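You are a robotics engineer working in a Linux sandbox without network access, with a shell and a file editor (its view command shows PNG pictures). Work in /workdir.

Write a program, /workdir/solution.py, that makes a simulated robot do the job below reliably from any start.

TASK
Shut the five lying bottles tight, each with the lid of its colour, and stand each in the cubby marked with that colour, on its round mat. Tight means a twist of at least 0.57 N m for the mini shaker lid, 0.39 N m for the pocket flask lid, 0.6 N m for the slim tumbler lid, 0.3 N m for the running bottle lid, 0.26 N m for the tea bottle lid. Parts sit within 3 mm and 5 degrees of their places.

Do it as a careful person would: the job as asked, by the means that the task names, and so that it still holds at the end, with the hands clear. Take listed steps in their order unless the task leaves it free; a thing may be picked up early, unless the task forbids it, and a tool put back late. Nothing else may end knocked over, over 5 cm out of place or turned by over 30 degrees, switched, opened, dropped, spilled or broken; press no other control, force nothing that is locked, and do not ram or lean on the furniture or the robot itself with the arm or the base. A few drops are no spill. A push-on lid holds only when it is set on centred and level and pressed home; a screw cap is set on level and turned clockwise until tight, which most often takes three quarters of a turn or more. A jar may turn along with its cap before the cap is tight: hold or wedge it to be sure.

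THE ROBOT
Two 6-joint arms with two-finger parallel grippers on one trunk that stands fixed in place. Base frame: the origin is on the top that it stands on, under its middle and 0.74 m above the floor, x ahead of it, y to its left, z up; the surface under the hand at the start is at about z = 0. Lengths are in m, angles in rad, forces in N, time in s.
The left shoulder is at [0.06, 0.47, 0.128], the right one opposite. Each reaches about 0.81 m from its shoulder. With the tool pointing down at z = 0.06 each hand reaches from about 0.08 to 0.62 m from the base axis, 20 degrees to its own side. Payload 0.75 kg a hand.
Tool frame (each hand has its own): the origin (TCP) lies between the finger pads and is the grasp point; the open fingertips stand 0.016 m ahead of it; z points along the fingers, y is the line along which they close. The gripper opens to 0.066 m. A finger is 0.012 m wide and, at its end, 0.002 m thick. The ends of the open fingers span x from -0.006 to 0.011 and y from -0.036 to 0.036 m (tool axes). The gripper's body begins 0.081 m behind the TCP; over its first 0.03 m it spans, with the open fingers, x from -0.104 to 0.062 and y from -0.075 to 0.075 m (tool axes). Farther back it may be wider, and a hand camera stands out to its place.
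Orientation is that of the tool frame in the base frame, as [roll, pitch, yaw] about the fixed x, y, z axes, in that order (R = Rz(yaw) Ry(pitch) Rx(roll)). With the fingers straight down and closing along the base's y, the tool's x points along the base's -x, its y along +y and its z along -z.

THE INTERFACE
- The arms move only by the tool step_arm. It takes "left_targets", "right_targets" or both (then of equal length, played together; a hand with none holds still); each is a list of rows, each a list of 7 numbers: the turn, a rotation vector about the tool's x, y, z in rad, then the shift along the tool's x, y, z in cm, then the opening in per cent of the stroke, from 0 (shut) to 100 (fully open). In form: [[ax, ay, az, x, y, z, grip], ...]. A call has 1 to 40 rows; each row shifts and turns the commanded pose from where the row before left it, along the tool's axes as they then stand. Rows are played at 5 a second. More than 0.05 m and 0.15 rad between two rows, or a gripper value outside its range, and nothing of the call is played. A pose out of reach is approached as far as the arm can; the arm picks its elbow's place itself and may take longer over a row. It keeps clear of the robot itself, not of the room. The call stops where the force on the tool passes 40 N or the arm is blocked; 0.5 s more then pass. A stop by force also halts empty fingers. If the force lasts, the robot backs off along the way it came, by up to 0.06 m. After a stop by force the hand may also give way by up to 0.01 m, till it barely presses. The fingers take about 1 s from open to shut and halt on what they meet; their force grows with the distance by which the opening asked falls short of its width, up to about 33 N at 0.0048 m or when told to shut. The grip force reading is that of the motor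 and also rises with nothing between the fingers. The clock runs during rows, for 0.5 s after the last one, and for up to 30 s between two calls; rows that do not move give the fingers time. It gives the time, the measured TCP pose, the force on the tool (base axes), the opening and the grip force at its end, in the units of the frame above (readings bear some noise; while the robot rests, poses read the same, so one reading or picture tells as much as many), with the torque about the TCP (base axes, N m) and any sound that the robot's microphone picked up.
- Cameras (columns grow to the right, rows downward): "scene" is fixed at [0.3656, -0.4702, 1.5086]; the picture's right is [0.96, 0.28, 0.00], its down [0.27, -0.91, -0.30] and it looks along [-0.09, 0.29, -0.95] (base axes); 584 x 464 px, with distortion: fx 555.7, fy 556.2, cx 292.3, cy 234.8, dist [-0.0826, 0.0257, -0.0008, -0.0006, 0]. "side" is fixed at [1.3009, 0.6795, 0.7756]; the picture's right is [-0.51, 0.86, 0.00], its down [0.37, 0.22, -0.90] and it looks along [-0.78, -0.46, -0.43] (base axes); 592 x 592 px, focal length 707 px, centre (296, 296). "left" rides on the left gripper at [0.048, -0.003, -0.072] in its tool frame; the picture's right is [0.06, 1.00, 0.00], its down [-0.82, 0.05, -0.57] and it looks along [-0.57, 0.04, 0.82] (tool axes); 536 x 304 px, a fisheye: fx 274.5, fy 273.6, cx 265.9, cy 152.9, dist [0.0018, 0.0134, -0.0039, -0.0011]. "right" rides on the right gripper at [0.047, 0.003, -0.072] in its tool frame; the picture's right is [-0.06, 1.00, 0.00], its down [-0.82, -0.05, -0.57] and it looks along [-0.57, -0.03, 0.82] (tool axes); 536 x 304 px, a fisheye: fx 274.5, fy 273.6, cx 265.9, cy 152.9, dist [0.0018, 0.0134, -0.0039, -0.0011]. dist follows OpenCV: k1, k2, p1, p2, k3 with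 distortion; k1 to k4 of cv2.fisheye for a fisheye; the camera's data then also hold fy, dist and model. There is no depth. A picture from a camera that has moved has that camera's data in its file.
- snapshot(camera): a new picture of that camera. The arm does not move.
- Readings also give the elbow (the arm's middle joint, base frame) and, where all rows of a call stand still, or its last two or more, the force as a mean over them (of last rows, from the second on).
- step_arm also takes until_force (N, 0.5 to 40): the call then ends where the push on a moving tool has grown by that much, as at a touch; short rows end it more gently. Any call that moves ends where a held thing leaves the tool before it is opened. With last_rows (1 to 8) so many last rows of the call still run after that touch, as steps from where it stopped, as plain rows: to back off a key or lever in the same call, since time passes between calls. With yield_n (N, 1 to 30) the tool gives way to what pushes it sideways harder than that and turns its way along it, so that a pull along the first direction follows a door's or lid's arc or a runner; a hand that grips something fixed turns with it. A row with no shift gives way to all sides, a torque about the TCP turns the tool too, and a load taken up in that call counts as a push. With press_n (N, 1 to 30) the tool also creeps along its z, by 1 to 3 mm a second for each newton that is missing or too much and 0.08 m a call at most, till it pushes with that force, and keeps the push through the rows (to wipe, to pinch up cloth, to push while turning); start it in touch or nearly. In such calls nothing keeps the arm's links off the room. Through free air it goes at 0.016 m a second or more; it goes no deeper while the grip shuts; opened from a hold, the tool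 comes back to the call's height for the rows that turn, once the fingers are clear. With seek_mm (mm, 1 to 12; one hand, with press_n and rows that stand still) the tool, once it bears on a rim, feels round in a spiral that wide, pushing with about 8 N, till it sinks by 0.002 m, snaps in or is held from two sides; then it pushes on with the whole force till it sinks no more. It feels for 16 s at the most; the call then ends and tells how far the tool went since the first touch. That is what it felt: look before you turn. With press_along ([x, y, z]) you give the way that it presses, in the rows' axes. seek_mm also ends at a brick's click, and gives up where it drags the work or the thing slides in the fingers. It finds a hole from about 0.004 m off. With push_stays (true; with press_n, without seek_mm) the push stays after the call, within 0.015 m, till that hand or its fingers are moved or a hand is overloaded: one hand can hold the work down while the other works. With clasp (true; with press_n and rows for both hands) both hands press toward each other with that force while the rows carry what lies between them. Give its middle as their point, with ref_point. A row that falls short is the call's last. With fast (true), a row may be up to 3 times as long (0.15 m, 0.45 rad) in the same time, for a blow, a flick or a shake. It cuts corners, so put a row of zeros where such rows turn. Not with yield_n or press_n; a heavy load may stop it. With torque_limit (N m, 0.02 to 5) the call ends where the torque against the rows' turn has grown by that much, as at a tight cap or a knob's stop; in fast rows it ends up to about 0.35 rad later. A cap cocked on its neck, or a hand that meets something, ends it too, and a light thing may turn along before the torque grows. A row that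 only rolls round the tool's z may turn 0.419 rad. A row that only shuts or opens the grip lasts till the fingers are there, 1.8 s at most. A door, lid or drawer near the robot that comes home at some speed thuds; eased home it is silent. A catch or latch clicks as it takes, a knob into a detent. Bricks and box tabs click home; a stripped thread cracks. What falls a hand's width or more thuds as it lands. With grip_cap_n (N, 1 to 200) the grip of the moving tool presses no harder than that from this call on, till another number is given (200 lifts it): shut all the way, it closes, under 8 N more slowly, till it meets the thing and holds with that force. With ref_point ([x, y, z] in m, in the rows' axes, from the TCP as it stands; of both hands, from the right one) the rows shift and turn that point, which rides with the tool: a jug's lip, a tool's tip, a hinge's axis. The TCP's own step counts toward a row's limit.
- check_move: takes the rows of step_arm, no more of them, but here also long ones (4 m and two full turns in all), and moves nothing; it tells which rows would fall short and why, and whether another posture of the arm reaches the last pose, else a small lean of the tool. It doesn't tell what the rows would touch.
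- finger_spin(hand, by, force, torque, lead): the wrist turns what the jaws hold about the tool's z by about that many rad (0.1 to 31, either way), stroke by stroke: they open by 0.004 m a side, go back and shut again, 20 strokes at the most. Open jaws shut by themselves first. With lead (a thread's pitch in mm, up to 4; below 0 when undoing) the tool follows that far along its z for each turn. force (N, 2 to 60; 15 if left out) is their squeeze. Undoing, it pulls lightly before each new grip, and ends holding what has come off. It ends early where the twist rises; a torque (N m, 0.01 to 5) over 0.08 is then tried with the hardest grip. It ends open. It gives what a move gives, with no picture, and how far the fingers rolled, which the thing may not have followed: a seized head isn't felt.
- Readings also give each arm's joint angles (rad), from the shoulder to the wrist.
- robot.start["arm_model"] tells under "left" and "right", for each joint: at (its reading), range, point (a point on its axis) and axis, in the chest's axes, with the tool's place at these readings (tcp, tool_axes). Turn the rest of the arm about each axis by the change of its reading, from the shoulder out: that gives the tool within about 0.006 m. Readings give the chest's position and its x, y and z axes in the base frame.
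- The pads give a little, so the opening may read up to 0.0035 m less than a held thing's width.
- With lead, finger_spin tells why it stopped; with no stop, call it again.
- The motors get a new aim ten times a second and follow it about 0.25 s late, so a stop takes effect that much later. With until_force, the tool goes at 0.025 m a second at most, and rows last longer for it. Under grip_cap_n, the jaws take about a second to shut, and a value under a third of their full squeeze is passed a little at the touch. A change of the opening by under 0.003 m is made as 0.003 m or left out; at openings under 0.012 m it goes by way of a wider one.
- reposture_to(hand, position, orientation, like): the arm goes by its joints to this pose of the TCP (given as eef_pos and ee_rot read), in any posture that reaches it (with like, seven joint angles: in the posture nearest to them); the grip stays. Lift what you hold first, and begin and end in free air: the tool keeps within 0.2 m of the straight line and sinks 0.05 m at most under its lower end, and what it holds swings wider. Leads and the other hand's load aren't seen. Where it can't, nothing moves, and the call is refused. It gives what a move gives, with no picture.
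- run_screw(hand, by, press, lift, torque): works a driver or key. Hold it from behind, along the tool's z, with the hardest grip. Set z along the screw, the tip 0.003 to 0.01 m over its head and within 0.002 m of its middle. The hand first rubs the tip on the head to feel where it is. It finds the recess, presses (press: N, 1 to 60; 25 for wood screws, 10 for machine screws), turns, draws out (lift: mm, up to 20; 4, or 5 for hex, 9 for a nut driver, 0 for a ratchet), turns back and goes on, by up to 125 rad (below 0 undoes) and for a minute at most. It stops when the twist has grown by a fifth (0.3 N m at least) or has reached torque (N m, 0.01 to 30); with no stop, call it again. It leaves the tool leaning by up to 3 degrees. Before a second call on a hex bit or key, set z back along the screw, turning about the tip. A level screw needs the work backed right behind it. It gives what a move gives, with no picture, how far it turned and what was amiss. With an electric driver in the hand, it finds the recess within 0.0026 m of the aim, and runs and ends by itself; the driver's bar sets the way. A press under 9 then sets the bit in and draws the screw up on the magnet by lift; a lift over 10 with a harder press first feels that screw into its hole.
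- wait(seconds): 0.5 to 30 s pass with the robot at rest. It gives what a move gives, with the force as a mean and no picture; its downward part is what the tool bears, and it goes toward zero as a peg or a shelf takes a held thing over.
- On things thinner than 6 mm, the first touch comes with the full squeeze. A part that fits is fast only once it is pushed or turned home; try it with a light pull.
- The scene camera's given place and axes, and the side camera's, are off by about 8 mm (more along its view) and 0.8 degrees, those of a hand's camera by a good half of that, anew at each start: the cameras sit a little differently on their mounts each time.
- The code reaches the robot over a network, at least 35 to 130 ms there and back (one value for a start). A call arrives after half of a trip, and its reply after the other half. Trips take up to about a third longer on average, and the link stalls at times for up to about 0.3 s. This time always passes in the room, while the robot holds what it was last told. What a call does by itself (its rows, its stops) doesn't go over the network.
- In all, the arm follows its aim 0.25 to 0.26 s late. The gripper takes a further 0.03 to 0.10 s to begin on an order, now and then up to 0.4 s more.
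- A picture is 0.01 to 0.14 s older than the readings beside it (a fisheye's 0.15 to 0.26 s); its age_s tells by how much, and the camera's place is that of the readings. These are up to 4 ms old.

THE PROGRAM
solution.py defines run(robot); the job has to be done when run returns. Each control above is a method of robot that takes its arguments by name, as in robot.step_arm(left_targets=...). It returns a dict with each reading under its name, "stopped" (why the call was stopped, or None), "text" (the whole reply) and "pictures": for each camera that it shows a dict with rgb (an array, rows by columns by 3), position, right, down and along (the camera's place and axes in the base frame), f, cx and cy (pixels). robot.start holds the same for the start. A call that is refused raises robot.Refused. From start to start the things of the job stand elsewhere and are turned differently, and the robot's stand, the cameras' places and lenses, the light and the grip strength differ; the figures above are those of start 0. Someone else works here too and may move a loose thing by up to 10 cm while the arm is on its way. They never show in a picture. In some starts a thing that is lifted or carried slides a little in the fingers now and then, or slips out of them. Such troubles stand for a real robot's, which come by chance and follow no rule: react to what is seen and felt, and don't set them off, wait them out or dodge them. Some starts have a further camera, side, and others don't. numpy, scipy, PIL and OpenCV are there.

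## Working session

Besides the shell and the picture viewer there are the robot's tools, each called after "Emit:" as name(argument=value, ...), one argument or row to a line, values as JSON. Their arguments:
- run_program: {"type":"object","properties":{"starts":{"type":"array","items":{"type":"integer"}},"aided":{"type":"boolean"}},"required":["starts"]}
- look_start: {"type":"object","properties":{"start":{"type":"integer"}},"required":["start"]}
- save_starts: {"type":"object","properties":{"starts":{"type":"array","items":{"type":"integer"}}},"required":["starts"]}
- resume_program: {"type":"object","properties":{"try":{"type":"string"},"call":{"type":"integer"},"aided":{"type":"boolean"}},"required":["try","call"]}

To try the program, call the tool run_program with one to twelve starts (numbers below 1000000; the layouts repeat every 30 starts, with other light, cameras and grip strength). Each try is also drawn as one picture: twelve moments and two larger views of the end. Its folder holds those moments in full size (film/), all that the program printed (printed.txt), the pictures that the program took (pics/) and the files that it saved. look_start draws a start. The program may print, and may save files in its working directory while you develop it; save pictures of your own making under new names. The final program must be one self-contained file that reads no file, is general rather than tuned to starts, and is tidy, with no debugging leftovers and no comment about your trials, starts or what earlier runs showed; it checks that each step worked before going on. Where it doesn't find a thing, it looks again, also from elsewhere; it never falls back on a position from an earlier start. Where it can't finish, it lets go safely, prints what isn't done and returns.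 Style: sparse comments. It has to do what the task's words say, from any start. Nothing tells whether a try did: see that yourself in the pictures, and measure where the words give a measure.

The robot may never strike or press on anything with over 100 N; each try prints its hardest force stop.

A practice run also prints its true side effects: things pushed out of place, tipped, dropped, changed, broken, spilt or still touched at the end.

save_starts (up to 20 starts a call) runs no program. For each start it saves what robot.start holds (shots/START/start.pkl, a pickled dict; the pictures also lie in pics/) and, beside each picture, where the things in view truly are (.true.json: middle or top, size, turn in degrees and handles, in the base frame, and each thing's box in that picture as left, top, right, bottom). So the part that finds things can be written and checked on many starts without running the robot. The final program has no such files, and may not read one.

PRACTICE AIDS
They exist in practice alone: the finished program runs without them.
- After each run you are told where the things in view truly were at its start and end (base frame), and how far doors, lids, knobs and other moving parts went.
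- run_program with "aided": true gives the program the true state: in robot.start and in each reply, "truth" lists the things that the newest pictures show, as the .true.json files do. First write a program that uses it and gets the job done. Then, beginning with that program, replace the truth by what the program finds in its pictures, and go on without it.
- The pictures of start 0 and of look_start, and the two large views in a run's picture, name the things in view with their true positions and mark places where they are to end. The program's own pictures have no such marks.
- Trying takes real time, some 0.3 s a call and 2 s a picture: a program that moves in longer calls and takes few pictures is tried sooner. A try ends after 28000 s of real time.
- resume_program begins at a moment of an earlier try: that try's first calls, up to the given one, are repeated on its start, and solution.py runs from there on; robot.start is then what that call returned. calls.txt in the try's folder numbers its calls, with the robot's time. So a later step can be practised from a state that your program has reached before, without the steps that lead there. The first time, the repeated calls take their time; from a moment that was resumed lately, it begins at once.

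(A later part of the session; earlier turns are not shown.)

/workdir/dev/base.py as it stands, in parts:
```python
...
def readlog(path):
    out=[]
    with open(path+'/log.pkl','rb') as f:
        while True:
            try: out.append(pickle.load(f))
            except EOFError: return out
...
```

```bash
cd /workdir; cat src/40_motion.py; cat dev/aid.py dev/ex1.py dev/base.py dev/show.py dev/build.py; cat solution.py
```

```text
# ---------------------------------------------------------------- clearance and routes

class Trouble(Exception):
    """A step did not go as it should."""


def arm_cover():
    """Spheres round the links, in mm: link, x, y, z, radius, and the way they slide as the fingers open."""
    rows = []
    for s in (1, -1):
        rows += [(1, 60, 22 * s, 300, 31, 0), (1, 25, 20 * s, 295, 28, 0)]
        rows += [(2, 0, (28 - 22 * t) * s, 200 * t, 23, 0) for t in np.linspace(0.2, 1, 5)]
        rows += [(3, 3, 10 * s, z, 26, 0) for z in (235, 268, 300)]
        rows += [(5, x, y * s, -92, 20, 0) for x in (-12, 8) for y in (20, 57)]
        rows += [(5, -97, 10 * s, -111, 17, 0), (5, -75, 10 * s, -119, 16, 0)]
        rows += [(5, x, y * s, z, r, s) for x, y, z, r in (
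            (4, 0, 12, 4.5), (4, 2, 3, 6), (2, 4.5, -10, 8), (-7, 10, -27, 9), (9, 10, -27, 9),
            (-14, 14, -48, 12), (15, 14, -48, 12), (0, 16, -66, 17))]
    rows += [(1, 0, 0, z, 26, 0) for z in range(130, 280, 24)]
    rows += [(4, 0, 0, 35, 32, 0), (5, 0, 0, -140, 30, 0), (5, -8, 0, -105, 33, 0), (5, -48, 0, -118, 16, 0),
             (5, 50, 0, -80, 14, 0), (5, 30, 0, -82, 16, 0)]
    rows = np.array(rows)
    return rows[:, 0].astype(int), rows[:, 1:4] / 1000, rows[:, 4] / 1000, rows[:, 5]


COVER_LINK, COVER_AT, COVER_RADIUS, COVER_SLIDE = arm_cover()


def arm_spheres(side, q, width):
    F = link_frames(side, q)[..., COVER_LINK, :3, :]
    at = COVER_AT + np.outer(COVER_SLIDE, Y) * width / 2
    return np.einsum('...ij,...j->...i', F[..., :3], at) + F[..., 3], COVER_RADIUS


class Space:
    """How far one arm and its load stay from the table, the rack, the things and the other arm."""
    TOUCH = 0.012  # allowance for what is meant to come near the table or the cubby's floor
    SPAN = 0.67

    def __init__(self, side, width, rack, things, other=None, load=None):
        self.side, self.width, self.other = side, width, other
        self.rack, self.things = (inverse(rack.T), rack.shape), [(inverse(T), shape) for T, shape in things]
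        self.load = np.zeros((0, 4))
        if load:
            T, shape = load
            self.load = np.c_[apply(T, shape.spheres()[:, :3]), shape.spheres()[:, 3]]

    def gap(self, postures, landing=False):
        postures = np.asarray(postures)
        gaps = np.full(postures.shape[:-1], -1.0)
        valid = ((postures > LOW) & (postures < HIGH)).all(-1)
        q = postures[valid]
        if len(q):
            gaps[valid] = np.concatenate([self.measure(q[k:k + 300], landing) for k in range(0, len(q), 300)])
        return gaps

    def measure(self, q, landing):
        centres, radii = arm_spheres(self.side, q, self.width)
        tool = forward(self.side, q)
        carried = np.einsum('nij,kj->nki', tool[:, :3, :3], self.load[:, :3]) + tool[:, None, :3, 3]
        centres, radii = np.concatenate([centres, carried], 1), np.r_[radii, self.load[:, 3]]
        raised = centres + np.outer(np.r_[0.5 * np.abs(COVER_SLIDE), np.full(len(self.load), 2)], Z) * self.TOUCH * landing
        near = [raised[..., 2], self.SPAN - np.abs(centres[..., 1]),
                self.rack[1].distance(apply(self.rack[0], np.where(centres[..., 2:] < 0.06, raised, centres)))]
        near += [shape.distance(apply(T, centres)) for T, shape in self.things]
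        foot = np.hypot(*np.moveaxis(centres[..., :2] - shoulder(self.side)[:2], -1, 0)) - 0.12
        near.append(np.where(np.r_[COVER_LINK > 2, np.ones(len(self.load), bool)], foot, 1))
        if self.other:
            apart_ = cdist(centres.reshape(-1, 3), self.other[0]) - self.other[1]
            near.append(apart_.min(1).reshape(len(q), -1))
        return (np.min(near, 0) - radii).min(1)


def fill(corners, step=0.03):
    """Postures along the straight joint-space legs between corners."""
    legs = [np.linspace(a, b, 1 + max(1, int(np.ceil((np.abs(b - a) * REACH).max() / step / REACH[0]))))[1:]
            for a, b in zip(corners, corners[1:])]
    return np.vstack([corners[:1]] + legs)


REACH = np.array([0.55, 0.55, 0.45, 0.25, 0.25, 0.12])  # about how far a radian of each joint moves the hand


def route(space, start, goal, margin=0.025, keep_low=False):
    """A short way between two postures, bent by two random corners where the straight one is not clear."""
    if not followable(np.array([goal, goal])):
        raise Trouble('out of the reach of the %s arm' % space.side)
    ends = space.gap([start, goal])
    rng = np.random.default_rng(0)
    best, least = None, np.inf
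    spread = np.array([1, 1, 1, 1.5, 1.2, 1.5])
    corners = np.array([start + (goal - start) / 3, goal + (start - goal) / 3])

    def cost(pair):
        path = fill([start, *pair, goal], 0.04)
        run = np.r_[0, np.cumsum(np.linalg.norm(np.diff(path, axis=0) * REACH, axis=1))]
        wanted = np.minimum(margin, np.minimum(ends[0] + 0.25 * run, ends[1] + 0.25 * (run[-1] - run)) - 0.002)
        short = (wanted - space.gap(path)).clip(0)
        height = forward(space.side, path)[:, 2, 3].mean() * 3 * keep_low
        return run[-1] + height + 30 * short.max() + 5 * short.mean() * len(path) ** 0.5, short.max(), path

    for attempt in range(700):
        scale = rng.choice([0.05, 0.12, 0.3, 0.6])
        pair = corners + (attempt > 0) * scale * spread * rng.normal(size=(2, 6)) * (rng.random((2, 6)) < 0.5)
        if attempt % 10 == 1:
            pair = np.array([start, goal]) + rng.random() * np.array([0, -0.5, -0.1, 0, 0, 0])
        pair = pair.clip(LOW + 0.02, HIGH - 0.02)
        value, short, path = cost(pair)
        if value < least:
            corners, least, best = pair, value, (short, path)
        if best[0] == 0 and (attempt >= 120 or attempt == 0 and not keep_low):
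            break
    if best[0] > margin / 2:
        raise Trouble('no clear way for the %s arm' % space.side)
    return best[1]


def straight(side, A, B):
    distance, angle = apart(A, B)
    shares = np.linspace(0, 1, 2 + int(max(distance / 0.008, angle / 0.04)))
    return solve_joints(side, np.array([between(A, B, share) for share in shares]))


def followable(path):
    return bool(((path > LOW) & (path < HIGH)).all() and np.abs(np.diff(path, axis=0)).max() < 0.4)


# ---------------------------------------------------------------- moving an arm

def yielding(side, q):
    """How far each joint trails its aim through friction, and how far it droops under the arm's weight."""
    weight = np.linalg.norm(link_frames(side, q)[[2, 4, 5], :2, 3] - shoulder(side)[:2], axis=1) @ [7.2, 9.3, 4]
    return np.array([4, 0.5 + 1.35 * weight, 5.5, 3, 2, 4.5]) / 1000, np.array([0, 3.8 * weight, 0, 0, 0, 0]) / 1000


class Arm:
    FINEST = np.array([0.7, 1.2, 1.5, 2, 2, 3]) / 1000

    def __init__(self, world, side):
        self.world, self.side = world, side
        self.linkage = Linkage(world.belief, side, world.reading)
        self.tool = Frame(world.belief, np.eye(4), [0, 0, 0, 0.002, 0.002, 0.002], self.linkage, Fingers(self.width))
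        self.flank, self.opening, self.load = np.zeros(6), 100, None

    @property
    def width(self):
        return self.world.reading[self.side + '_width']

    @property
    def force(self):
        return np.array(self.world.reading[self.side + '_contact_force'])

    @property
    def T(self):
        return self.tool.T

    @property
    def q(self):
        return solve_joints(self.side, self.T)

    def spheres(self):
        return arm_spheres(self.side, self.q, self.width)

    def to_read(self, postures):
        """What the joints read when the fingers truly are where these postures put them."""
        return solve_joints(self.side, forward(self.side, postures) @ inverse(self.tool.local)) - self.linkage.error

    def call(self, control, passed=(), **arguments):
        reading = self.world.reading = getattr(self.world.robot, control)(**arguments)
        self.linkage.advance([*passed, read_joints(reading, self.side)])
        other = self.world.arms[OTHER[self.side]]
        other.linkage.advance([read_joints(reading, other.side)])
        return reading

    def play(self, postures, rest=1, **options):
        """Runs the joints through postures, aiming past them by their friction; gives the reason of a stop."""
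        q, flank, aims = self.linkage.read, self.flank, []
        for posture in [q, *postures]:
            flank = np.clip(flank + (posture - q) / self.FINEST, -1, 1)
            friction, droop = yielding(self.side, posture)
            aims.append(posture + flank * friction - droop)
            q = posture
        poses = forward(self.side, np.array(aims))
        steps = [inverse(A) @ B for A, B in zip(poses, poses[1:])] + [np.eye(4)] * rest
        rows = [[*rotvec(S[:3, :3]).tolist(), *(100 * S[:3, 3]).tolist(), self.opening] for S in steps]
        stopped = self.call('step_arm', postures[:-1], **{self.side + '_targets': rows}, **options)['stopped']
        self.flank = np.clip((aims[-1] + droop - self.linkage.read) / friction, -1, 1)
        return stopped

    def follow(self, path, speed, **options):
        """Runs along a path of true postures, easing in and out."""
        path = self.to_read(path)
        path += np.linspace(1, 0, len(path))[:, None] * (self.linkage.read - path[0])
        poses = forward(self.side, path)
        moves = np.array([apart(A, B) for A, B in zip(poses, poses[1:])])
        ticks = np.max([moves[:, 0] / (speed / 5), moves[:, 1] / 0.085, np.abs(np.diff(path, axis=0)).max(1) / 0.13], 0)
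        clock = np.r_[0, np.cumsum(ticks + 1e-6)]
        count = int(np.ceil(clock[-1] + 1.5))
        pace = np.minimum(1, np.minimum(np.arange(count) + 1, count - np.arange(count)) / 2.5)
        when = np.cumsum(pace) / pace.sum() * clock[-1]
        postures = np.array([np.interp(when, clock, joint) for joint in path.T]).T
        for part in np.array_split(postures, 1 + count // 39):
            stopped = self.play(part, **options)
            if stopped:
                raise Trouble('the %s arm was stopped: %s' % (self.side, stopped))

    def glide(self, T, speed=0.06, **options):
        path = straight(self.side, self.T, T)
        if not followable(path):
            raise Trouble('the %s arm cannot go straight there' % self.side)
        self.follow(path, speed, **options)

    def travel(self, T, margin=0.025):
        space = self.world.space(self)
        self.follow(route(space, self.q, solve_joints(self.side, T), margin, bool(self.load)), 0.13 if self.load else 0.17)

    def settle(self, T, within=0.001):
        """Nudges the arm till the tool is at T."""
        for _ in range(5):
            distance, angle = apart(self.T, T)
            if distance < within and angle < 8 * within:
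                return
            self.glide(T)

    def grip(self, opening, rows=2, **options):
        self.opening = opening
        self.play([], rows, **options)
"""dev world initialised from the truth"""
from core import *
from base import Log
import pickle
np.set_printoptions(precision=2,suppress=True,linewidth=200)
COL={m.name:t for t,m in MODELS.items()}
def truth_frame(t):
    c=np.array(t['centre'],float)
    if 'lid' in t['name']: return MODELS[COL[t['name'][:-4]]].lid,shift([c[0],c[1],t['foot_top_z'][0]])
    b=MODELS[COL[t['name']]].bottle; T=turn(2,(t['yaw']-90)*DEG)@turn(1,t['tilt']*DEG)
    return b,shift(c-T[:3,2]*b.height/2)@T
def diff(A,B): return np.r_[(B[:3,3]-A[:3,3])*1000,rotvec(B[:3,:3]@A[:3,:3].T)/DEG]
class Aid:
    def __init__(s,robot,rx,ry):
        s.robot=Log(robot); st=s.reading=robot.start; B=s.belief=Belief(); s.arms={h:Arm(s,h) for h in SIDE}; s.cams={}; s.white={}; s.things={}
        for t in st.get('truth',[]):
            sh,T=truth_frame(t); s.things[t['name']]=Frame(B,T,[0,0,.01*('lid' not in t['name']),.0005,.0005,0],shape=sh)
        s.rack=Frame(B,shift([rx,ry,0]),[0,0,.002,.001,.001,0],shape=Rack(['blue','green','orange','pink','cream']))
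        for c,p in st['pictures'].items():
            v=View(p); s.white[c]=v.white
            if c in SIDE:
                tool=s.arms[c].tool; s.cams[c]=Frame(B,inverse(read_pose(st,c))@v.stated,[.3*DEG]*3+[.005]*3,tool); S,B.P=fit(v,s.cams[c],[tool])
            else: s.cams[c]=Frame(B,v.stated,[.6*DEG]*3+[.008]*3)
            S,B.P=fit(v,s.cams[c],[s.rack,*s.things.values()])
    def look(s,c,only=None):
        r=s.robot.snapshot(camera=c); s.truth={t['name']:t for t in r.get('truth',[])}; v=View(r['pictures'][c],s.white[c])
        T0=s.cams[c].T; S,s.belief.P=fit(v,s.cams[c],only or [s.rack,*s.things.values()])
        print(s.robot.n,'look',c,'innov',diff(T0,s.cams[c].T),[(int(x.support),int(x.against)) for x in S.values()]); return S
    def space(s,arm,ignore=()):
        o=s.arms[OTHER[arm.side]]
        return Space(arm.side,arm.width,s.rack,[(t.T,t.shape) for t in s.things.values() if t is not arm.load and t not in ignore],o.spheres(),arm.load and (arm.load.local,arm.load.shape))
from aid import *
def top_spin(T):
    up=T[:3,:3].T@Z; return np.arctan2(-up[1],-up[0])
def close_on(w,a,thing,G,back=.06):
    a.travel(thing.T@G@shift(-Z*back)); w.look(a.side)
    a.glide(thing.T@G@shift(-Z*.04)); w.look(a.side); a.settle(thing.T@G@shift(-Z*.04),.0015)
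    a.glide(thing.T@G,.04); w.look(a.side); print('at grasp',diff(thing.T@G,a.T)); a.settle(thing.T@G,.0015); print('at grasp',diff(thing.T@G,a.T))
    a.grip(0,4); print('width',a.width,w.reading[a.side+'_gripper_force'])
    L=inverse(a.T)@thing.T; thing.put(L,[2*DEG]*3+[.002]*3,a.tool); a.load=thing
    return L
def station(w,H,S,b,m):
    best=[]
    for h,p in ((.07,10),(.07,15),(.08,10),(.06,15)):
        G=aim([0,0,h],0,p*DEG)
        sp=Space(H.side,.066,w.rack,[(t.T,t.shape) for t in w.things.values() if t is not b],None,(inverse(G),b.shape))
        g=np.mgrid[.34:.47:.02,.06:.25:.02,50:140:10].reshape(3,-1).T*[1,SIDE[S.side],SIDE[S.side]*DEG]
        T=turn(2,g[:,2]); T[:,:2,3]=g[:,:2]
        q=solve_joints(H.side,T@G); gap=np.minimum(sp.gap(q,True),sp.gap(solve_joints(H.side,T@G@shift(-Z*.05)),True)+.0)
        D=np.tile(aim([0,0,0],0,np.pi/2),(len(g),1,1)); D[:,:2,3]=g[:,:2]; D[:,2,3]=b.shape.height+.05
        qs=solve_joints(S.side,D); ok=(qs[:,2]>.7)&(q[:,2]>.7)&(q[:,4]>.45)&(np.abs(q[:,[3,5]]).max(1)<2.8)
        sc=np.where(ok,np.minimum(gap,.02),-1)-.02*np.abs(g[:,0]-.39); k=sc.argmax(); best.append((sc[k],h,p,g[k],q[k],qs[k]))
    best.sort(key=lambda r:-r[0]); print(best[0]); return best[0][1:4]
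def stand_and_hold(w,tint,hs):
    m=MODELS[tint]; b=w.things[m.name]; H=w.arms[hs]; S=w.arms[OTHER[hs]]
    h,p,g=station(w,H,S,b,m)
    L=close_on(w,H,b,aim([0,0,h],top_spin(b.T),p*DEG))
    H.glide(shift(Z*.05)@H.T); w.look(hs,[b]); print('in hand change',diff(L,b.local))
    def target(z):
        T=inverse(b.local); hd=T[:3,2]; return shift([g[0],g[1],z])@turn(2,g[2]-np.arctan2(hd[1],hd[0]))@T
    H.travel(target(.04)); w.look(hs); print('in hand change',diff(L,b.local)); w.look('scene'); w.look('side')
    H.glide(target(.01)); H.settle(target(.01),.002); F0=H.force
    for z in (.006,.003,0,-.002,-.004):
        H.glide(target(z)); print('z',z,'bottom',b.T[2,3]*1000,'F',H.force)
    w.look(hs); w.look('side'); print(b.T,w.truth[m.name])
    return m,b,H,S
import numpy as np, pickle, time, os
from scipy.spatial.transform import Rotation as Rot
np.set_printoptions(precision=4, suppress=True, linewidth=200)
SIDE={'left':1,'right':-1}
LO=np.array([-3.054,-1.815,0.035,-3.054,-1.832,-3.054]); HI=np.array([3.054,1.221,3.106,3.054,2.199,3.054])
def rx(a): c,s=np.cos(a),np.sin(a); return np.array([[1,0,0],[0,c,-s],[0,s,c]])
def ry(a): c,s=np.cos(a),np.sin(a); return np.array([[c,0,s],[0,1,0],[-s,0,c]])
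def rz(a): c,s=np.cos(a),np.sin(a); return np.array([[c,-s,0],[s,c,0],[0,0,1]])
def pose(R,p): T=np.eye(4); T[:3,:3]=R; T[:3,3]=p; return T
def inv(T): return pose(T[:3,:3].T,-T[:3,:3].T@T[:3,3])
def logR(R): return Rot.from_matrix(R).as_rotvec()
def expR(v): return Rot.from_rotvec(v).as_matrix()
def frames(h,q):
    s=-SIDE[h]; sh=np.array([0.06,0.47*SIDE[h],0.128])
    R1=rz(s*q[0]); R2=R1@ry(q[1]); el=sh+R2@[0.05955,0,0.3]; R3=R2@ry(q[2]); R4=R3@rz(s*q[3]); w=el+R3[:,2]*0.3
    R5=R4@ry(q[4]); R6=R5@rz(s*q[5])
    return [pose(R1,sh),pose(R2,sh),pose(R3,el),pose(R4,el),pose(R5,w),pose(R6,w+R6[:,2]*0.1997)]
def fk(h,q): return frames(h,q)[-1]
def ik(h,T):
    s=-SIDE[h]; w=T[:3,3]-T[:3,2]*0.1997-[0.06,0.47*SIDE[h],0.128]
    a=np.arctan2(w[1],w[0]); r=np.hypot(w[0],w[1]); d=np.hypot(r,w[2]); L=np.hypot(.3,.05955); o=np.arctan2(.05955,.3)
    if d>L+.3-1e-4: return []
    b=np.arctan2(r,w[2])-np.arccos((L*L+d*d-.09)/(2*L*d)); q2=b-o; q3=np.arccos((d*d-L*L-.09)/(2*L*.3))+o
    M=(rz(a)@ry(q2+q3)).T@T[:3,:3]; out=[]
    for sg in (1,-1):
        q5=sg*np.arccos(np.clip(M[2,2],-1,1)); q4=np.arctan2(sg*M[1,2],sg*M[0,2]); q6=np.arctan2(sg*M[2,1],-sg*M[2,0])
        q=np.array([s*a,q2,q3,s*q4,q5,s*q6])
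        if (q>LO).all() and (q<HI).all(): out.append(q)
    return out
def tool(p,yaw=0,pitch=90,roll=0):
    """pointing toward yaw, pitched down by pitch; roll 0: camera underneath / behind"""
    return pose(rz(np.radians(yaw))@ry(np.radians(90+pitch))@rz(np.radians(roll)),p)
class Log:
    def __init__(s,robot):
        s.r=robot; s.start=robot.start; s.Refused=robot.Refused; s.f=open('log.pkl','wb'); s.n=0; s.last=robot.start; s.put('start',{},robot.start)
    def put(s,name,kw,res):
        pickle.dump((s.n,name,kw,res),s.f); s.f.flush()
    def __getattr__(s,name):
        def f(**kw):
            res=getattr(s.r,name)(**kw); s.n+=1; s.put(name,kw,res)
            if 'clock' in res: s.last=res
            return res
        return f
def readlog(path):
    out=[]
    with open(path+'/log.pkl','rb') as f:
        while True:
            try: out.append(pickle.load(f))
            except EOFError: return out
def meas(r,h): return pose(Rot.from_euler('xyz',r[h+'_ee_rot']).as_matrix(),r[h+'_eef_pos'])
def joints(r,h): return np.delete(np.array(r[h+'_joint angles']),2)
def rows(A,B,g,step=0.03,turn=0.12):
    d=B[:3,3]-A[:3,3]; w=logR(A[:3,:3].T@B[:3,:3]); n=int(max(1,np.ceil(np.linalg.norm(d)/step),np.ceil(np.linalg.norm(w)/turn)))
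    return [list(w/n)+list((A[:3,:3]@expR(w*i/n)).T@d/n*100)+[g] for i in range(n)]
def err(A,B): return np.r_[(B[:3,3]-A[:3,3])*1000,np.degrees(logR(B[:3,:3]@A[:3,:3].T))]
class Arm:
    def __init__(s,robot,h): s.r=robot; s.h=h; s.cmd=meas(robot.start,h); s.g=100
    @property
    def T(s): return meas(s.r.last,s.h)
    @property
    def q(s): return joints(s.r.last,s.h)
    def play(s,R,**kw):
        for i in range(0,len(R),40):
            r=s.r.step_arm(**{s.h+'_targets':R[i:i+40]},**kw)
            if r['stopped']: print('STOP',r['stopped']); break
        return r
    def line(s,T,step=0.03,rest=0,**kw):
        r=s.play(rows(s.cmd,T,s.g,step)+[[0]*6+[s.g]]*rest,**kw); s.cmd=T.copy(); return r
    def jmove(s,T):
        q0=ik(s.h,s.cmd); q0=min(q0,key=lambda q:np.abs(q-s.q).sum()); q1=min(ik(s.h,T),key=lambda q:np.abs(q-q0).sum())
        n=int(np.ceil(np.abs(q1-q0).max()/0.08))+1; R=[]
        for i in range(1,n+1):
            B=fk(s.h,q0+(q1-q0)*i/n); R+=rows(s.cmd,B,s.g,0.048,0.148); s.cmd=B
        return s.play(R+[[0]*6+[s.g]]*2)
    def grip(s,g,n=2,**kw): s.g=g; return s.play([[0]*6+[g]]*n,**kw)
    def snap(s): return s.r.snapshot(camera=s.h)
    def rep(s,tag=''):
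        r=s.r.last; print(s.r.n,tag,s.h,'t',r['clock'],'err',err(s.cmd,s.T).round(1),'F',r[s.h+'_contact_force'],'w',r[s.h+'_width'],'q',s.q.round(2))
from mont import *
import sys
run=sys.argv[1]; want=list(map(int,sys.argv[2].split(','))); cols=int(sys.argv[3]) if len(sys.argv)>3 else 3; sc=float(sys.argv[4]) if len(sys.argv)>4 else 1
P=[(n,c,p) for n,c,p in pics('/workdir/runs/'+run) if n in want]
import os
ims=[]
for n,c,p in P:
    f='/workdir/runs/%s/dbg_%03d.png'%(run,n)
    im=cv2.resize(p['rgb'],None,fx=sc,fy=sc,interpolation=cv2.INTER_CUBIC)
    f='/workdir/runs/%s/dbg_%03d.npy'%(run,n)
    if os.path.exists(f) and len(sys.argv)<=5:
        for x,y,k in np.load(f): cv2.circle(im,(int((x+.5)*sc),int((y+.5)*sc)),1,[(90,90,255),(0,255,0),(255,0,0)][int(k)],-1)
    ims.append(im)
montage(ims,cols,'/workdir/pics/m.png',['%d %s'%(n,c) for n,c,p in P])
import glob,sys
src=''.join(open(f).read() for f in sorted(glob.glob('/workdir/src/*.py'))).rstrip()+'\n'
open('/workdir/dev/core.py','w').write(src)
if len(sys.argv)>1 and sys.argv[1]=='final': open('/workdir/solution.py','w').write(src)
import sys; sys.path.insert(0,'/workdir/dev')
from ex1 import *
def run(robot):
    w=Aid(robot,.214,.05)
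    for h in SIDE:
        a=w.arms[h]; s=SIDE[h]
        for T in (aim([.38,.15*s,.25],-30*s*DEG,90*DEG),aim([.40,.35*s,.25],0,105*DEG)):
            a.travel(T); w.look(h)
    m,b,H,S=stand_and_hold(w,'orange','right')
    lid=w.things[m.name+' lid']
    G=aim([0,0,m.lid.height-.002],-45*DEG,np.pi/2)
    L=close_on(w,S,lid,G)
    S.glide(shift(Z*.04)@S.T); w.look(S.side,[lid]); print('lid in hand',diff(L,lid.local),lid.local)
    def target(z):
        T=inverse(lid.local); return pose(np.eye(3),apply(b.T,[0,0,b.shape.height+z]))@T
    S.travel(target(.03),.015); w.look(S.side); w.look(H.side)
    S.glide(target(.008)); w.look(S.side); w.look(H.side); S.settle(target(.008)); w.look(S.side); w.look(H.side); w.look('side')
    print('lid vs neck',(inverse(b.T)@lid.T)[:3]*1000)
    for z in (.004,0,-.003,-.006,-.009,-.012):
        S.glide(target(z)); r=(inverse(b.T)@lid.T); print('z',z,'rim',r[:3,3]*1000-Z*b.shape.height*1000,'F',S.force,H.force)
        if r[2,3]-b.shape.height-z>.004: break
    w.look(S.side); w.look(H.side); w.look('side'); print(w.truth[m.name],w.truth[m.name+' lid'])
    for k in range(2):
        r=S.call('finger_spin',hand=S.side,by=6.,force=15,torque=.35,lead=3); print(r['text'][-700:],r['stopped'])
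        w.look('side',[w.rack]); w.robot.snapshot(camera=H.side); w.robot.snapshot(camera=S.side); print(w.truth[m.name],w.truth[m.name+' lid'])
```

View /workdir/start0/pics/000_side.png

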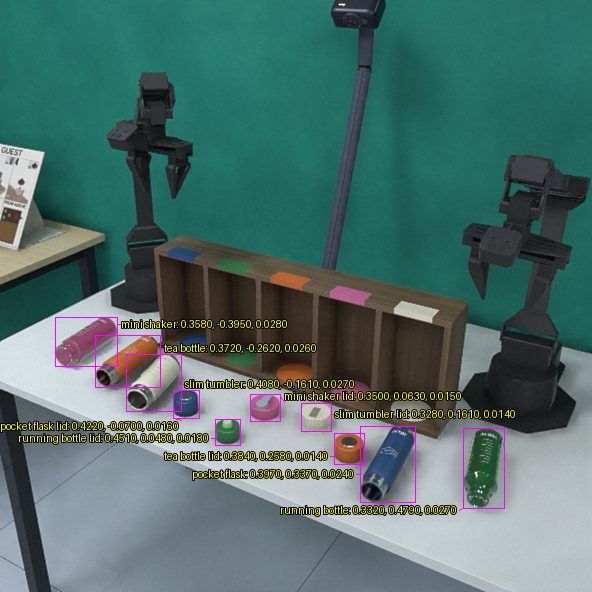

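View /workdir/start0/pics/000_scene.png

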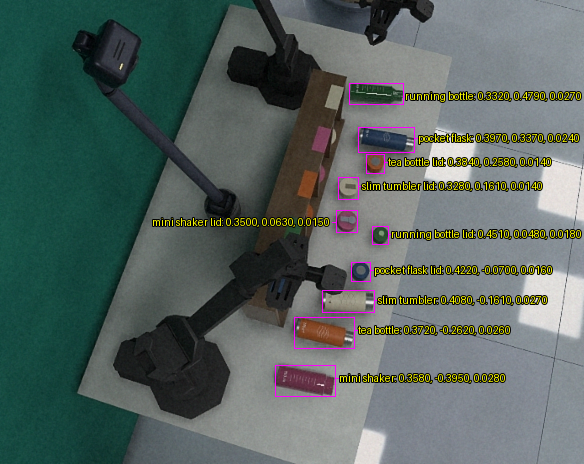

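```bash
cd /workdir; cat runs/010_start0/calls.txt | cut -c1-110 | tail -50; cut -c1-220 runs/010_start0/printed.txt | tail -60; cat shots/0/pics/*scene*.true.json 2>/dev/null | head -60; ls shots/0 shots/0/pics
```

```text
29 42.7 s step_arm
30 43.8 s step_arm
31 45.0 s step_arm
32 46.1 s step_arm
33 47.3 s step_arm
34 48.4 s step_arm
35 49.6 s step_arm
36 50.7 s step_arm
37 50.8 s snapshot
38 51.0 s snapshot
39 54.3 s step_arm
40 54.4 s snapshot
41 56.1 s step_arm
42 56.2 s snapshot
43 57.5 s step_arm
44 58.7 s step_arm
45 59.8 s step_arm
46 61.0 s step_arm
47 63.1 s step_arm
48 63.2 s snapshot
49 64.5 s step_arm
50 65.6 s step_arm
51 66.8 s step_arm
52 68.0 s step_arm
53 69.7 s step_arm
54 71.5 s step_arm
55 71.5 s snapshot
56 77.1 s step_arm
57 77.1 s snapshot
58 77.3 s snapshot
59 79.0 s step_arm
60 79.1 s snapshot
61 79.3 s snapshot
62 80.6 s step_arm
63 80.6 s snapshot
64 80.8 s snapshot
65 81.0 s snapshot
66 82.2 s step_arm
67 83.4 s step_arm
68 83.4 s snapshot
69 83.6 s snapshot
70 83.8 s snapshot
71 104.1 s finger_spin
72 104.2 s snapshot
73 104.3 s snapshot
74 104.3 s snapshot
75 109.4 s finger_spin
76 109.4 s snapshot
77 109.5 s snapshot
78 109.6 s snapshot
lid in hand [-1.54 -0.37  1.41  0.58 -4.79  0.15] [[-0.71  0.7   0.09 -0.  ]
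 [ 0.71  0.71  0.01 -0.  ]
 [-0.05  0.07 -1.    0.03]
 [ 0.    0.    0.    1.  ]]
57 look left innov [1.27 1.04 1.1  0.19 0.27 0.32] [(51, 0), (0, 0), (0, 0), (37, 10), (7, 0), (0, 0), (0, 8), (26, 13)]
58 look right innov [-0.04 -0.16 -0.34 -0.02  0.04  0.01] [(26, 5), (0, 0), (10, 0), (30, 3), (18, 0), (3, 0), (0, 1)]
60 look left innov [-0.17  0.53  0.22  0.13  0.38  0.02] [(46, 0), (0, 0), (0, 0), (34, 17), (9, 0), (0, 0), (0, 12), (27, 17)]
61 look right innov [ 0.03 -0.02 -0.1  -0.    0.05  0.01] [(28, 4), (0, 0), (8, 0), (29, 1), (17, 0), (2, 0), (2, 2)]
63 look left innov [ 0.02  0.1   0.51 -0.02  0.03  0.01] [(43, 0), (0, 0), (0, 0), (25, 13), (14, 0), (0, 0), (0, 15), (29, 18)]
64 look right innov [ 0.05 -0.03  0.03 -0.01  0.02  0.01] [(25, 5), (0, 0), (10, 0), (27, 4), (15, 0), (3, 0), (0, 6)]
65 look side innov [ 0.42 -0.05 -0.32  0.    0.02 -0.01] [(241, 7), (44, 1), (47, 1), (22, 4), (32, 5), (43, 1), (12, 0), (25, 0), (28, 0), (26, 0), (10, 1)]
lid vs neck [[  -6.04  999.98   -1.2    -0.83]
 [-999.98   -6.03    2.88    0.22]
 [   2.87    1.22 1000.    158.67]]
z 0.004 rim [-0.06  2.16  3.55] F [ 11.8 -15.8   5.4] [-2.2 -1.8  4.9]
z 0 rim [ 3.28 -0.29  7.33] F [-7.2  7.6 -3.3] [-1.9 -1.8  5.4]
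68 look left innov [ 0.14  0.27  0.79 -0.11  0.01 -0.  ] [(43, 0), (0, 0), (0, 0), (16, 5), (15, 0), (0, 0), (0, 16), (28, 17)]
69 look right innov [ 0.02 -0.02 -0.01 -0.01  0.01  0.  ] [(28, 3), (0, 0), (10, 0), (26, 2), (15, 0), (4, 1), (1, 3)]
70 look side innov [ 0.24 -0.06 -0.05  0.    0.01 -0.01] [(241, 6), (45, 1), (48, 1), (22, 4), (31, 7), (43, 0), (12, 0), (25, 0), (28, 0), (26, 0), (9, 1)]
{'name': 'tea bottle', 'centre': [0.402, 0.082, 0.075], 'size': [0.052, 0.051, 0.15], 'yaw': 179.0, 'tilt': 0, 'foot_top_z': [0.0, 0.15]} {'name': 'tea bottle lid', 'centre': [0.402, 0.086, 0.173], 'size': [0.051, 0.05, 
ft_elbow: [0.2239, 0.2771, 0.2991]
right_eef_pos: [0.4132, 0.0778, 0.0856]
right_ee_rot: [3.006, 1.438, -1.736]
right_contact_force: [1.6, 0.9, 1.3]
right_ft_torque: [-0.16, 0.05, -0.03]
right_width: 0.0488
right_gripper_force: 33.3
right_joint angles: [0.789, 0.796, 0.0, 1.433, 2.032, 0.862, -2.328]
right_elbow: [0.241, -0.2879, 0.295]
the left upper arm leant on something, up to 46 N
chest position: [0.0, 0.0002, 0.128]
chest axes: [[1.0, 0.0, 0.0001], [0.0, 1.0, 0.0], [-0.0001, 0.0, 1.0]]
hardest press of base, trunk or arm so far: 45 N
stops so far: 1
stopped: the arm was blocked (upper arm on something outside); the commanded pose is now the measured one
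fingers rolled: 2.793
strokes: 2 the arm was blocked (upper arm on something outside); the commanded pose is now the measured one
72 look side innov [ 0.12  0.01 -0.02  0.    0.   -0.  ] [(233, 6)]
{'name': 'tea bottle', 'centre': [0.403, 0.082, 0.075], 'size': [0.052, 0.051, 0.15], 'yaw': 179.0, 'tilt': 0, 'foot_top_z': [0.0, 0.15]} {'name': 'tea bottle lid', 'centre': [0.401, 0.089, 0.156], 'size': [0.051, 0.05, 
 0.0, 0.431, -0.049, 2.0, -2.908]
left_elbow: [0.2219, 0.2792, 0.3041]
right_eef_pos: [0.4131, 0.0778, 0.0857]
right_ee_rot: [3.006, 1.44, -1.735]
right_contact_force: [1.3, 0.9, 0.0]
right_mean force: [0.93, 1.17, 0.06]
right_ft_torque: [0.05, 0.06, 0.01]
right_width: 0.0488
right_gripper_force: 32.4
right_joint angles: [0.789, 0.796, 0.0, 1.433, 2.032, 0.862, -2.328]
right_elbow: [0.241, -0.2879, 0.295]
the left upper arm leant on something, up to 37 N
chest position: [0.0, 0.0002, 0.128]
chest axes: [[1.0, 0.0, 0.0], [0.0, 1.0, 0.0], [0.0, 0.0, 1.0]]
hardest press of base, trunk or arm so far: 45 N
stops so far: 1
fingers rolled: 0.0
strokes: 0
stopped: the jaws are shut, and hold nothing the jaws are shut, and hold nothing
76 look side innov [ 0.08  0.02  0.01  0.    0.   -0.  ] [(230, 6)]
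{'name': 'tea bottle', 'centre': [0.403, 0.082, 0.075], 'size': [0.052, 0.051, 0.15], 'yaw': 179.0, 'tilt': 0, 'foot_top_z': [0.0, 0.15]} {'name': 'tea bottle lid', 'centre': [0.401, 0.089, 0.156], 'size': [0.051, 0.05, 
{"time_s": 0.0, "things": [{"name": "mini shaker", "centre": [0.358, -0.395, 0.028], "size": [0.056, 0.055, 0.145], "yaw": 95.0, "tilt": 90, "foot_top_z": [0.0, 0.055], "box": [275, 365, 335, 396]}, {"name": "pocket flask", "centre": [0.397, 0.337, 0.024], "size": [0.048, 0.047, 0.158], "yaw": 95.0, "tilt": 90, "foot_top_z": [0.0, 0.047], "box": [358, 127, 414, 152]}, {"name": "slim tumbler", "centre": [0.408, -0.161, 0.027], "size": [0.055, 0.054, 0.135], "yaw": 103.0, "tilt": 90, "foot_top_z": [0.0, 0.054], "box": [322, 290, 374, 312]}, {"name": "running bottle", "centre": [0.332, 0.479, 0.027], "size": [0.054, 0.053, 0.158], "yaw": 101.0, "tilt": 90, "foot_top_z": [0.0, 0.053], "box": [349, 83, 403, 104]}, {"name": "tea bottle", "centre": [0.372, -0.262, 0.026], "size": [0.052, 0.051, 0.15], "yaw": 93.0, "tilt": 90, "foot_top_z": [0.0, 0.051], "box": [294, 317, 354, 348]}, {"name": "mini shaker lid", "centre": [0.35, 0.063, 0.015], "size": [0.057, 0.056, 0.029], "yaw": 98.0, "tilt": 0, "foot_top_z": [0.0, 0.029], "box": [336, 210, 357, 232]}, {"name": "pocket flask lid", "centre": [0.422, -0.07, 0.016], "size": [0.048, 0.047, 0.032], "yaw": 97.0, "tilt": 0, "foot_top_z": [0.0, 0.032], "box": [351, 262, 370, 281]}, {"name": "slim tumbler lid", "centre": [0.328, 0.161, 0.014], "size": [0.056, 0.055, 0.027], "yaw": 100.0, "tilt": 0, "foot_top_z": [0.0, 0.027], "box": [338, 177, 358, 199]}, {"name": "running bottle lid", "centre": [0.451, 0.048, 0.018], "size": [0.044, 0.043, 0.035], "yaw": 98.0, "tilt": 0, "foot_top_z": [0.0, 0.035], "box": [372, 226, 388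, 244]}, {"name": "tea bottle lid", "centre": [0.384, 0.258, 0.014], "size": [0.051, 0.05, 0.028], "yaw": 94.0, "tilt": 0, "foot_top_z": [0.0, 0.028], "box": [366, 154, 384, 173]}]}shots/0:
pics
start.pkl

shots/0/pics:
000_left.json
000_left.png
000_left.true.json
000_right.json
000_right.png
000_right.true.json
000_scene.json
000_scene.png
000_scene.true.json
000_side.json
000_side.png
000_side.true.json
```

```bash
cd /workdir/dev; cat mont.py; python3 - <<'E'
from base import *
L=readlog('/workdir/runs/010_start0')
for n,name,kw,res in L:
    if name=='snapshot' and n>=40:
        t=[t for t in res.get('truth',[]) if t['name']=='tea bottle lid']
        print(n,kw,[(x['centre'],x['tilt'],x['yaw'],x['foot_top_z']) for x in t])
E
ls /workdir/runs/*/log.pkl -la
```

```text
import sys; sys.path.insert(0,'/workdir/dev')
from base import *
import cv2
def montage(ims,cols,path,labels=None,scale=1):
    if scale!=1: ims=[cv2.resize(i,None,fx=scale,fy=scale,interpolation=cv2.INTER_AREA if scale<1 else cv2.INTER_CUBIC) for i in ims]
    h=max(i.shape[0] for i in ims); w=max(i.shape[1] for i in ims); n=(len(ims)+cols-1)//cols
    o=np.zeros((n*h,cols*w,3),np.uint8)
    for k,i in enumerate(ims):
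        y,x=k//cols*h,k%cols*w; o[y:y+i.shape[0],x:x+i.shape[1]]=i
        if labels: cv2.putText(o,str(labels[k]),(x+4,y+16),0,0.5,(255,255,0),1)
    cv2.imwrite(path,o[...,::-1])
def pics(run,cam=None):
    return [(n,c,p) for n,name,kw,res in readlog(run) for c,p in res.get('pictures',{}).items() if cam is None or c in cam]
40 {'camera': 'left'} [([0.384, 0.258, 0.014], 0, 94.0, [0.0, 0.028])]
42 {'camera': 'left'} [([0.384, 0.258, 0.014], 0, 94.0, [0.0, 0.028])]
48 {'camera': 'left'} [([0.384, 0.258, 0.014], 0, 94.0, [0.0, 0.028])]
55 {'camera': 'left'} [([0.382, 0.26, 0.054], 1, 95.0, [0.039, 0.068])]
57 {'camera': 'left'} [([0.402, 0.084, 0.204], 5, 95.0, [0.187, 0.22])]
58 {'camera': 'right'} [([0.402, 0.084, 0.204], 5, 95.0, [0.187, 0.22])]
60 {'camera': 'left'} [([0.403, 0.081, 0.175], 5, 95.0, [0.158, 0.192])]
61 {'camera': 'right'} [([0.403, 0.081, 0.175], 5, 95.0, [0.158, 0.192])]
63 {'camera': 'left'} [([0.401, 0.082, 0.174], 5, 95.0, [0.157, 0.191])]
64 {'camera': 'right'} [([0.401, 0.082, 0.174], 5, 95.0, [0.157, 0.191])]
65 {'camera': 'side'} [([0.401, 0.082, 0.174], 5, 95.0, [0.157, 0.191])]
68 {'camera': 'left'} [([0.402, 0.086, 0.173], 5, 95.0, [0.156, 0.19])]
69 {'camera': 'right'} [([0.402, 0.086, 0.173], 5, 95.0, [0.156, 0.19])]
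70 {'camera': 'side'} [([0.402, 0.086, 0.173], 5, 95.0, [0.156, 0.19])]
72 {'camera': 'side'} [([0.401, 0.089, 0.156], 26, -68.0, [0.13, 0.182])]
73 {'camera': 'right'} [([0.401, 0.089, 0.156], 26, -68.0, [0.13, 0.182])]
74 {'camera': 'left'} [([0.401, 0.089, 0.156], 26, -68.0, [0.13, 0.182])]
76 {'camera': 'side'} [([0.401, 0.089, 0.156], 26, -68.0, [0.13, 0.182])]
77 {'camera': 'right'} [([0.401, 0.089, 0.156], 26, -68.0, [0.13, 0.182])]
78 {'camera': 'left'} [([0.401, 0.089, 0.156], 26, -68.0, [0.13, 0.182])]
-rw-r--r-- 1 agent agent 51330262 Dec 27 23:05 /workdir/runs/005_start6/log.pkl
-rw-r--r-- 1 agent agent  8202621 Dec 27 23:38 /workdir/runs/006_start0/log.pkl
-rw-r--r-- 1 agent agent  3296393 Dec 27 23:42 /workdir/runs/007_start0/log.pkl
-rw-r--r-- 1 agent agent  3864890 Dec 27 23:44 /workdir/runs/008_start0/log.pkl
-rw-r--r-- 1 agent agent  5999761 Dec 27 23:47 /workdir/runs/009_start0/log.pkl
-rw-r--r-- 1 agent agent 22906762 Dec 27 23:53 /workdir/runs/010_start0/log.pkl
```

```bash
cd /workdir/dev; python3 show.py 010_start0 42,48,55,57 2 1.6
```

```text
(no output)
```

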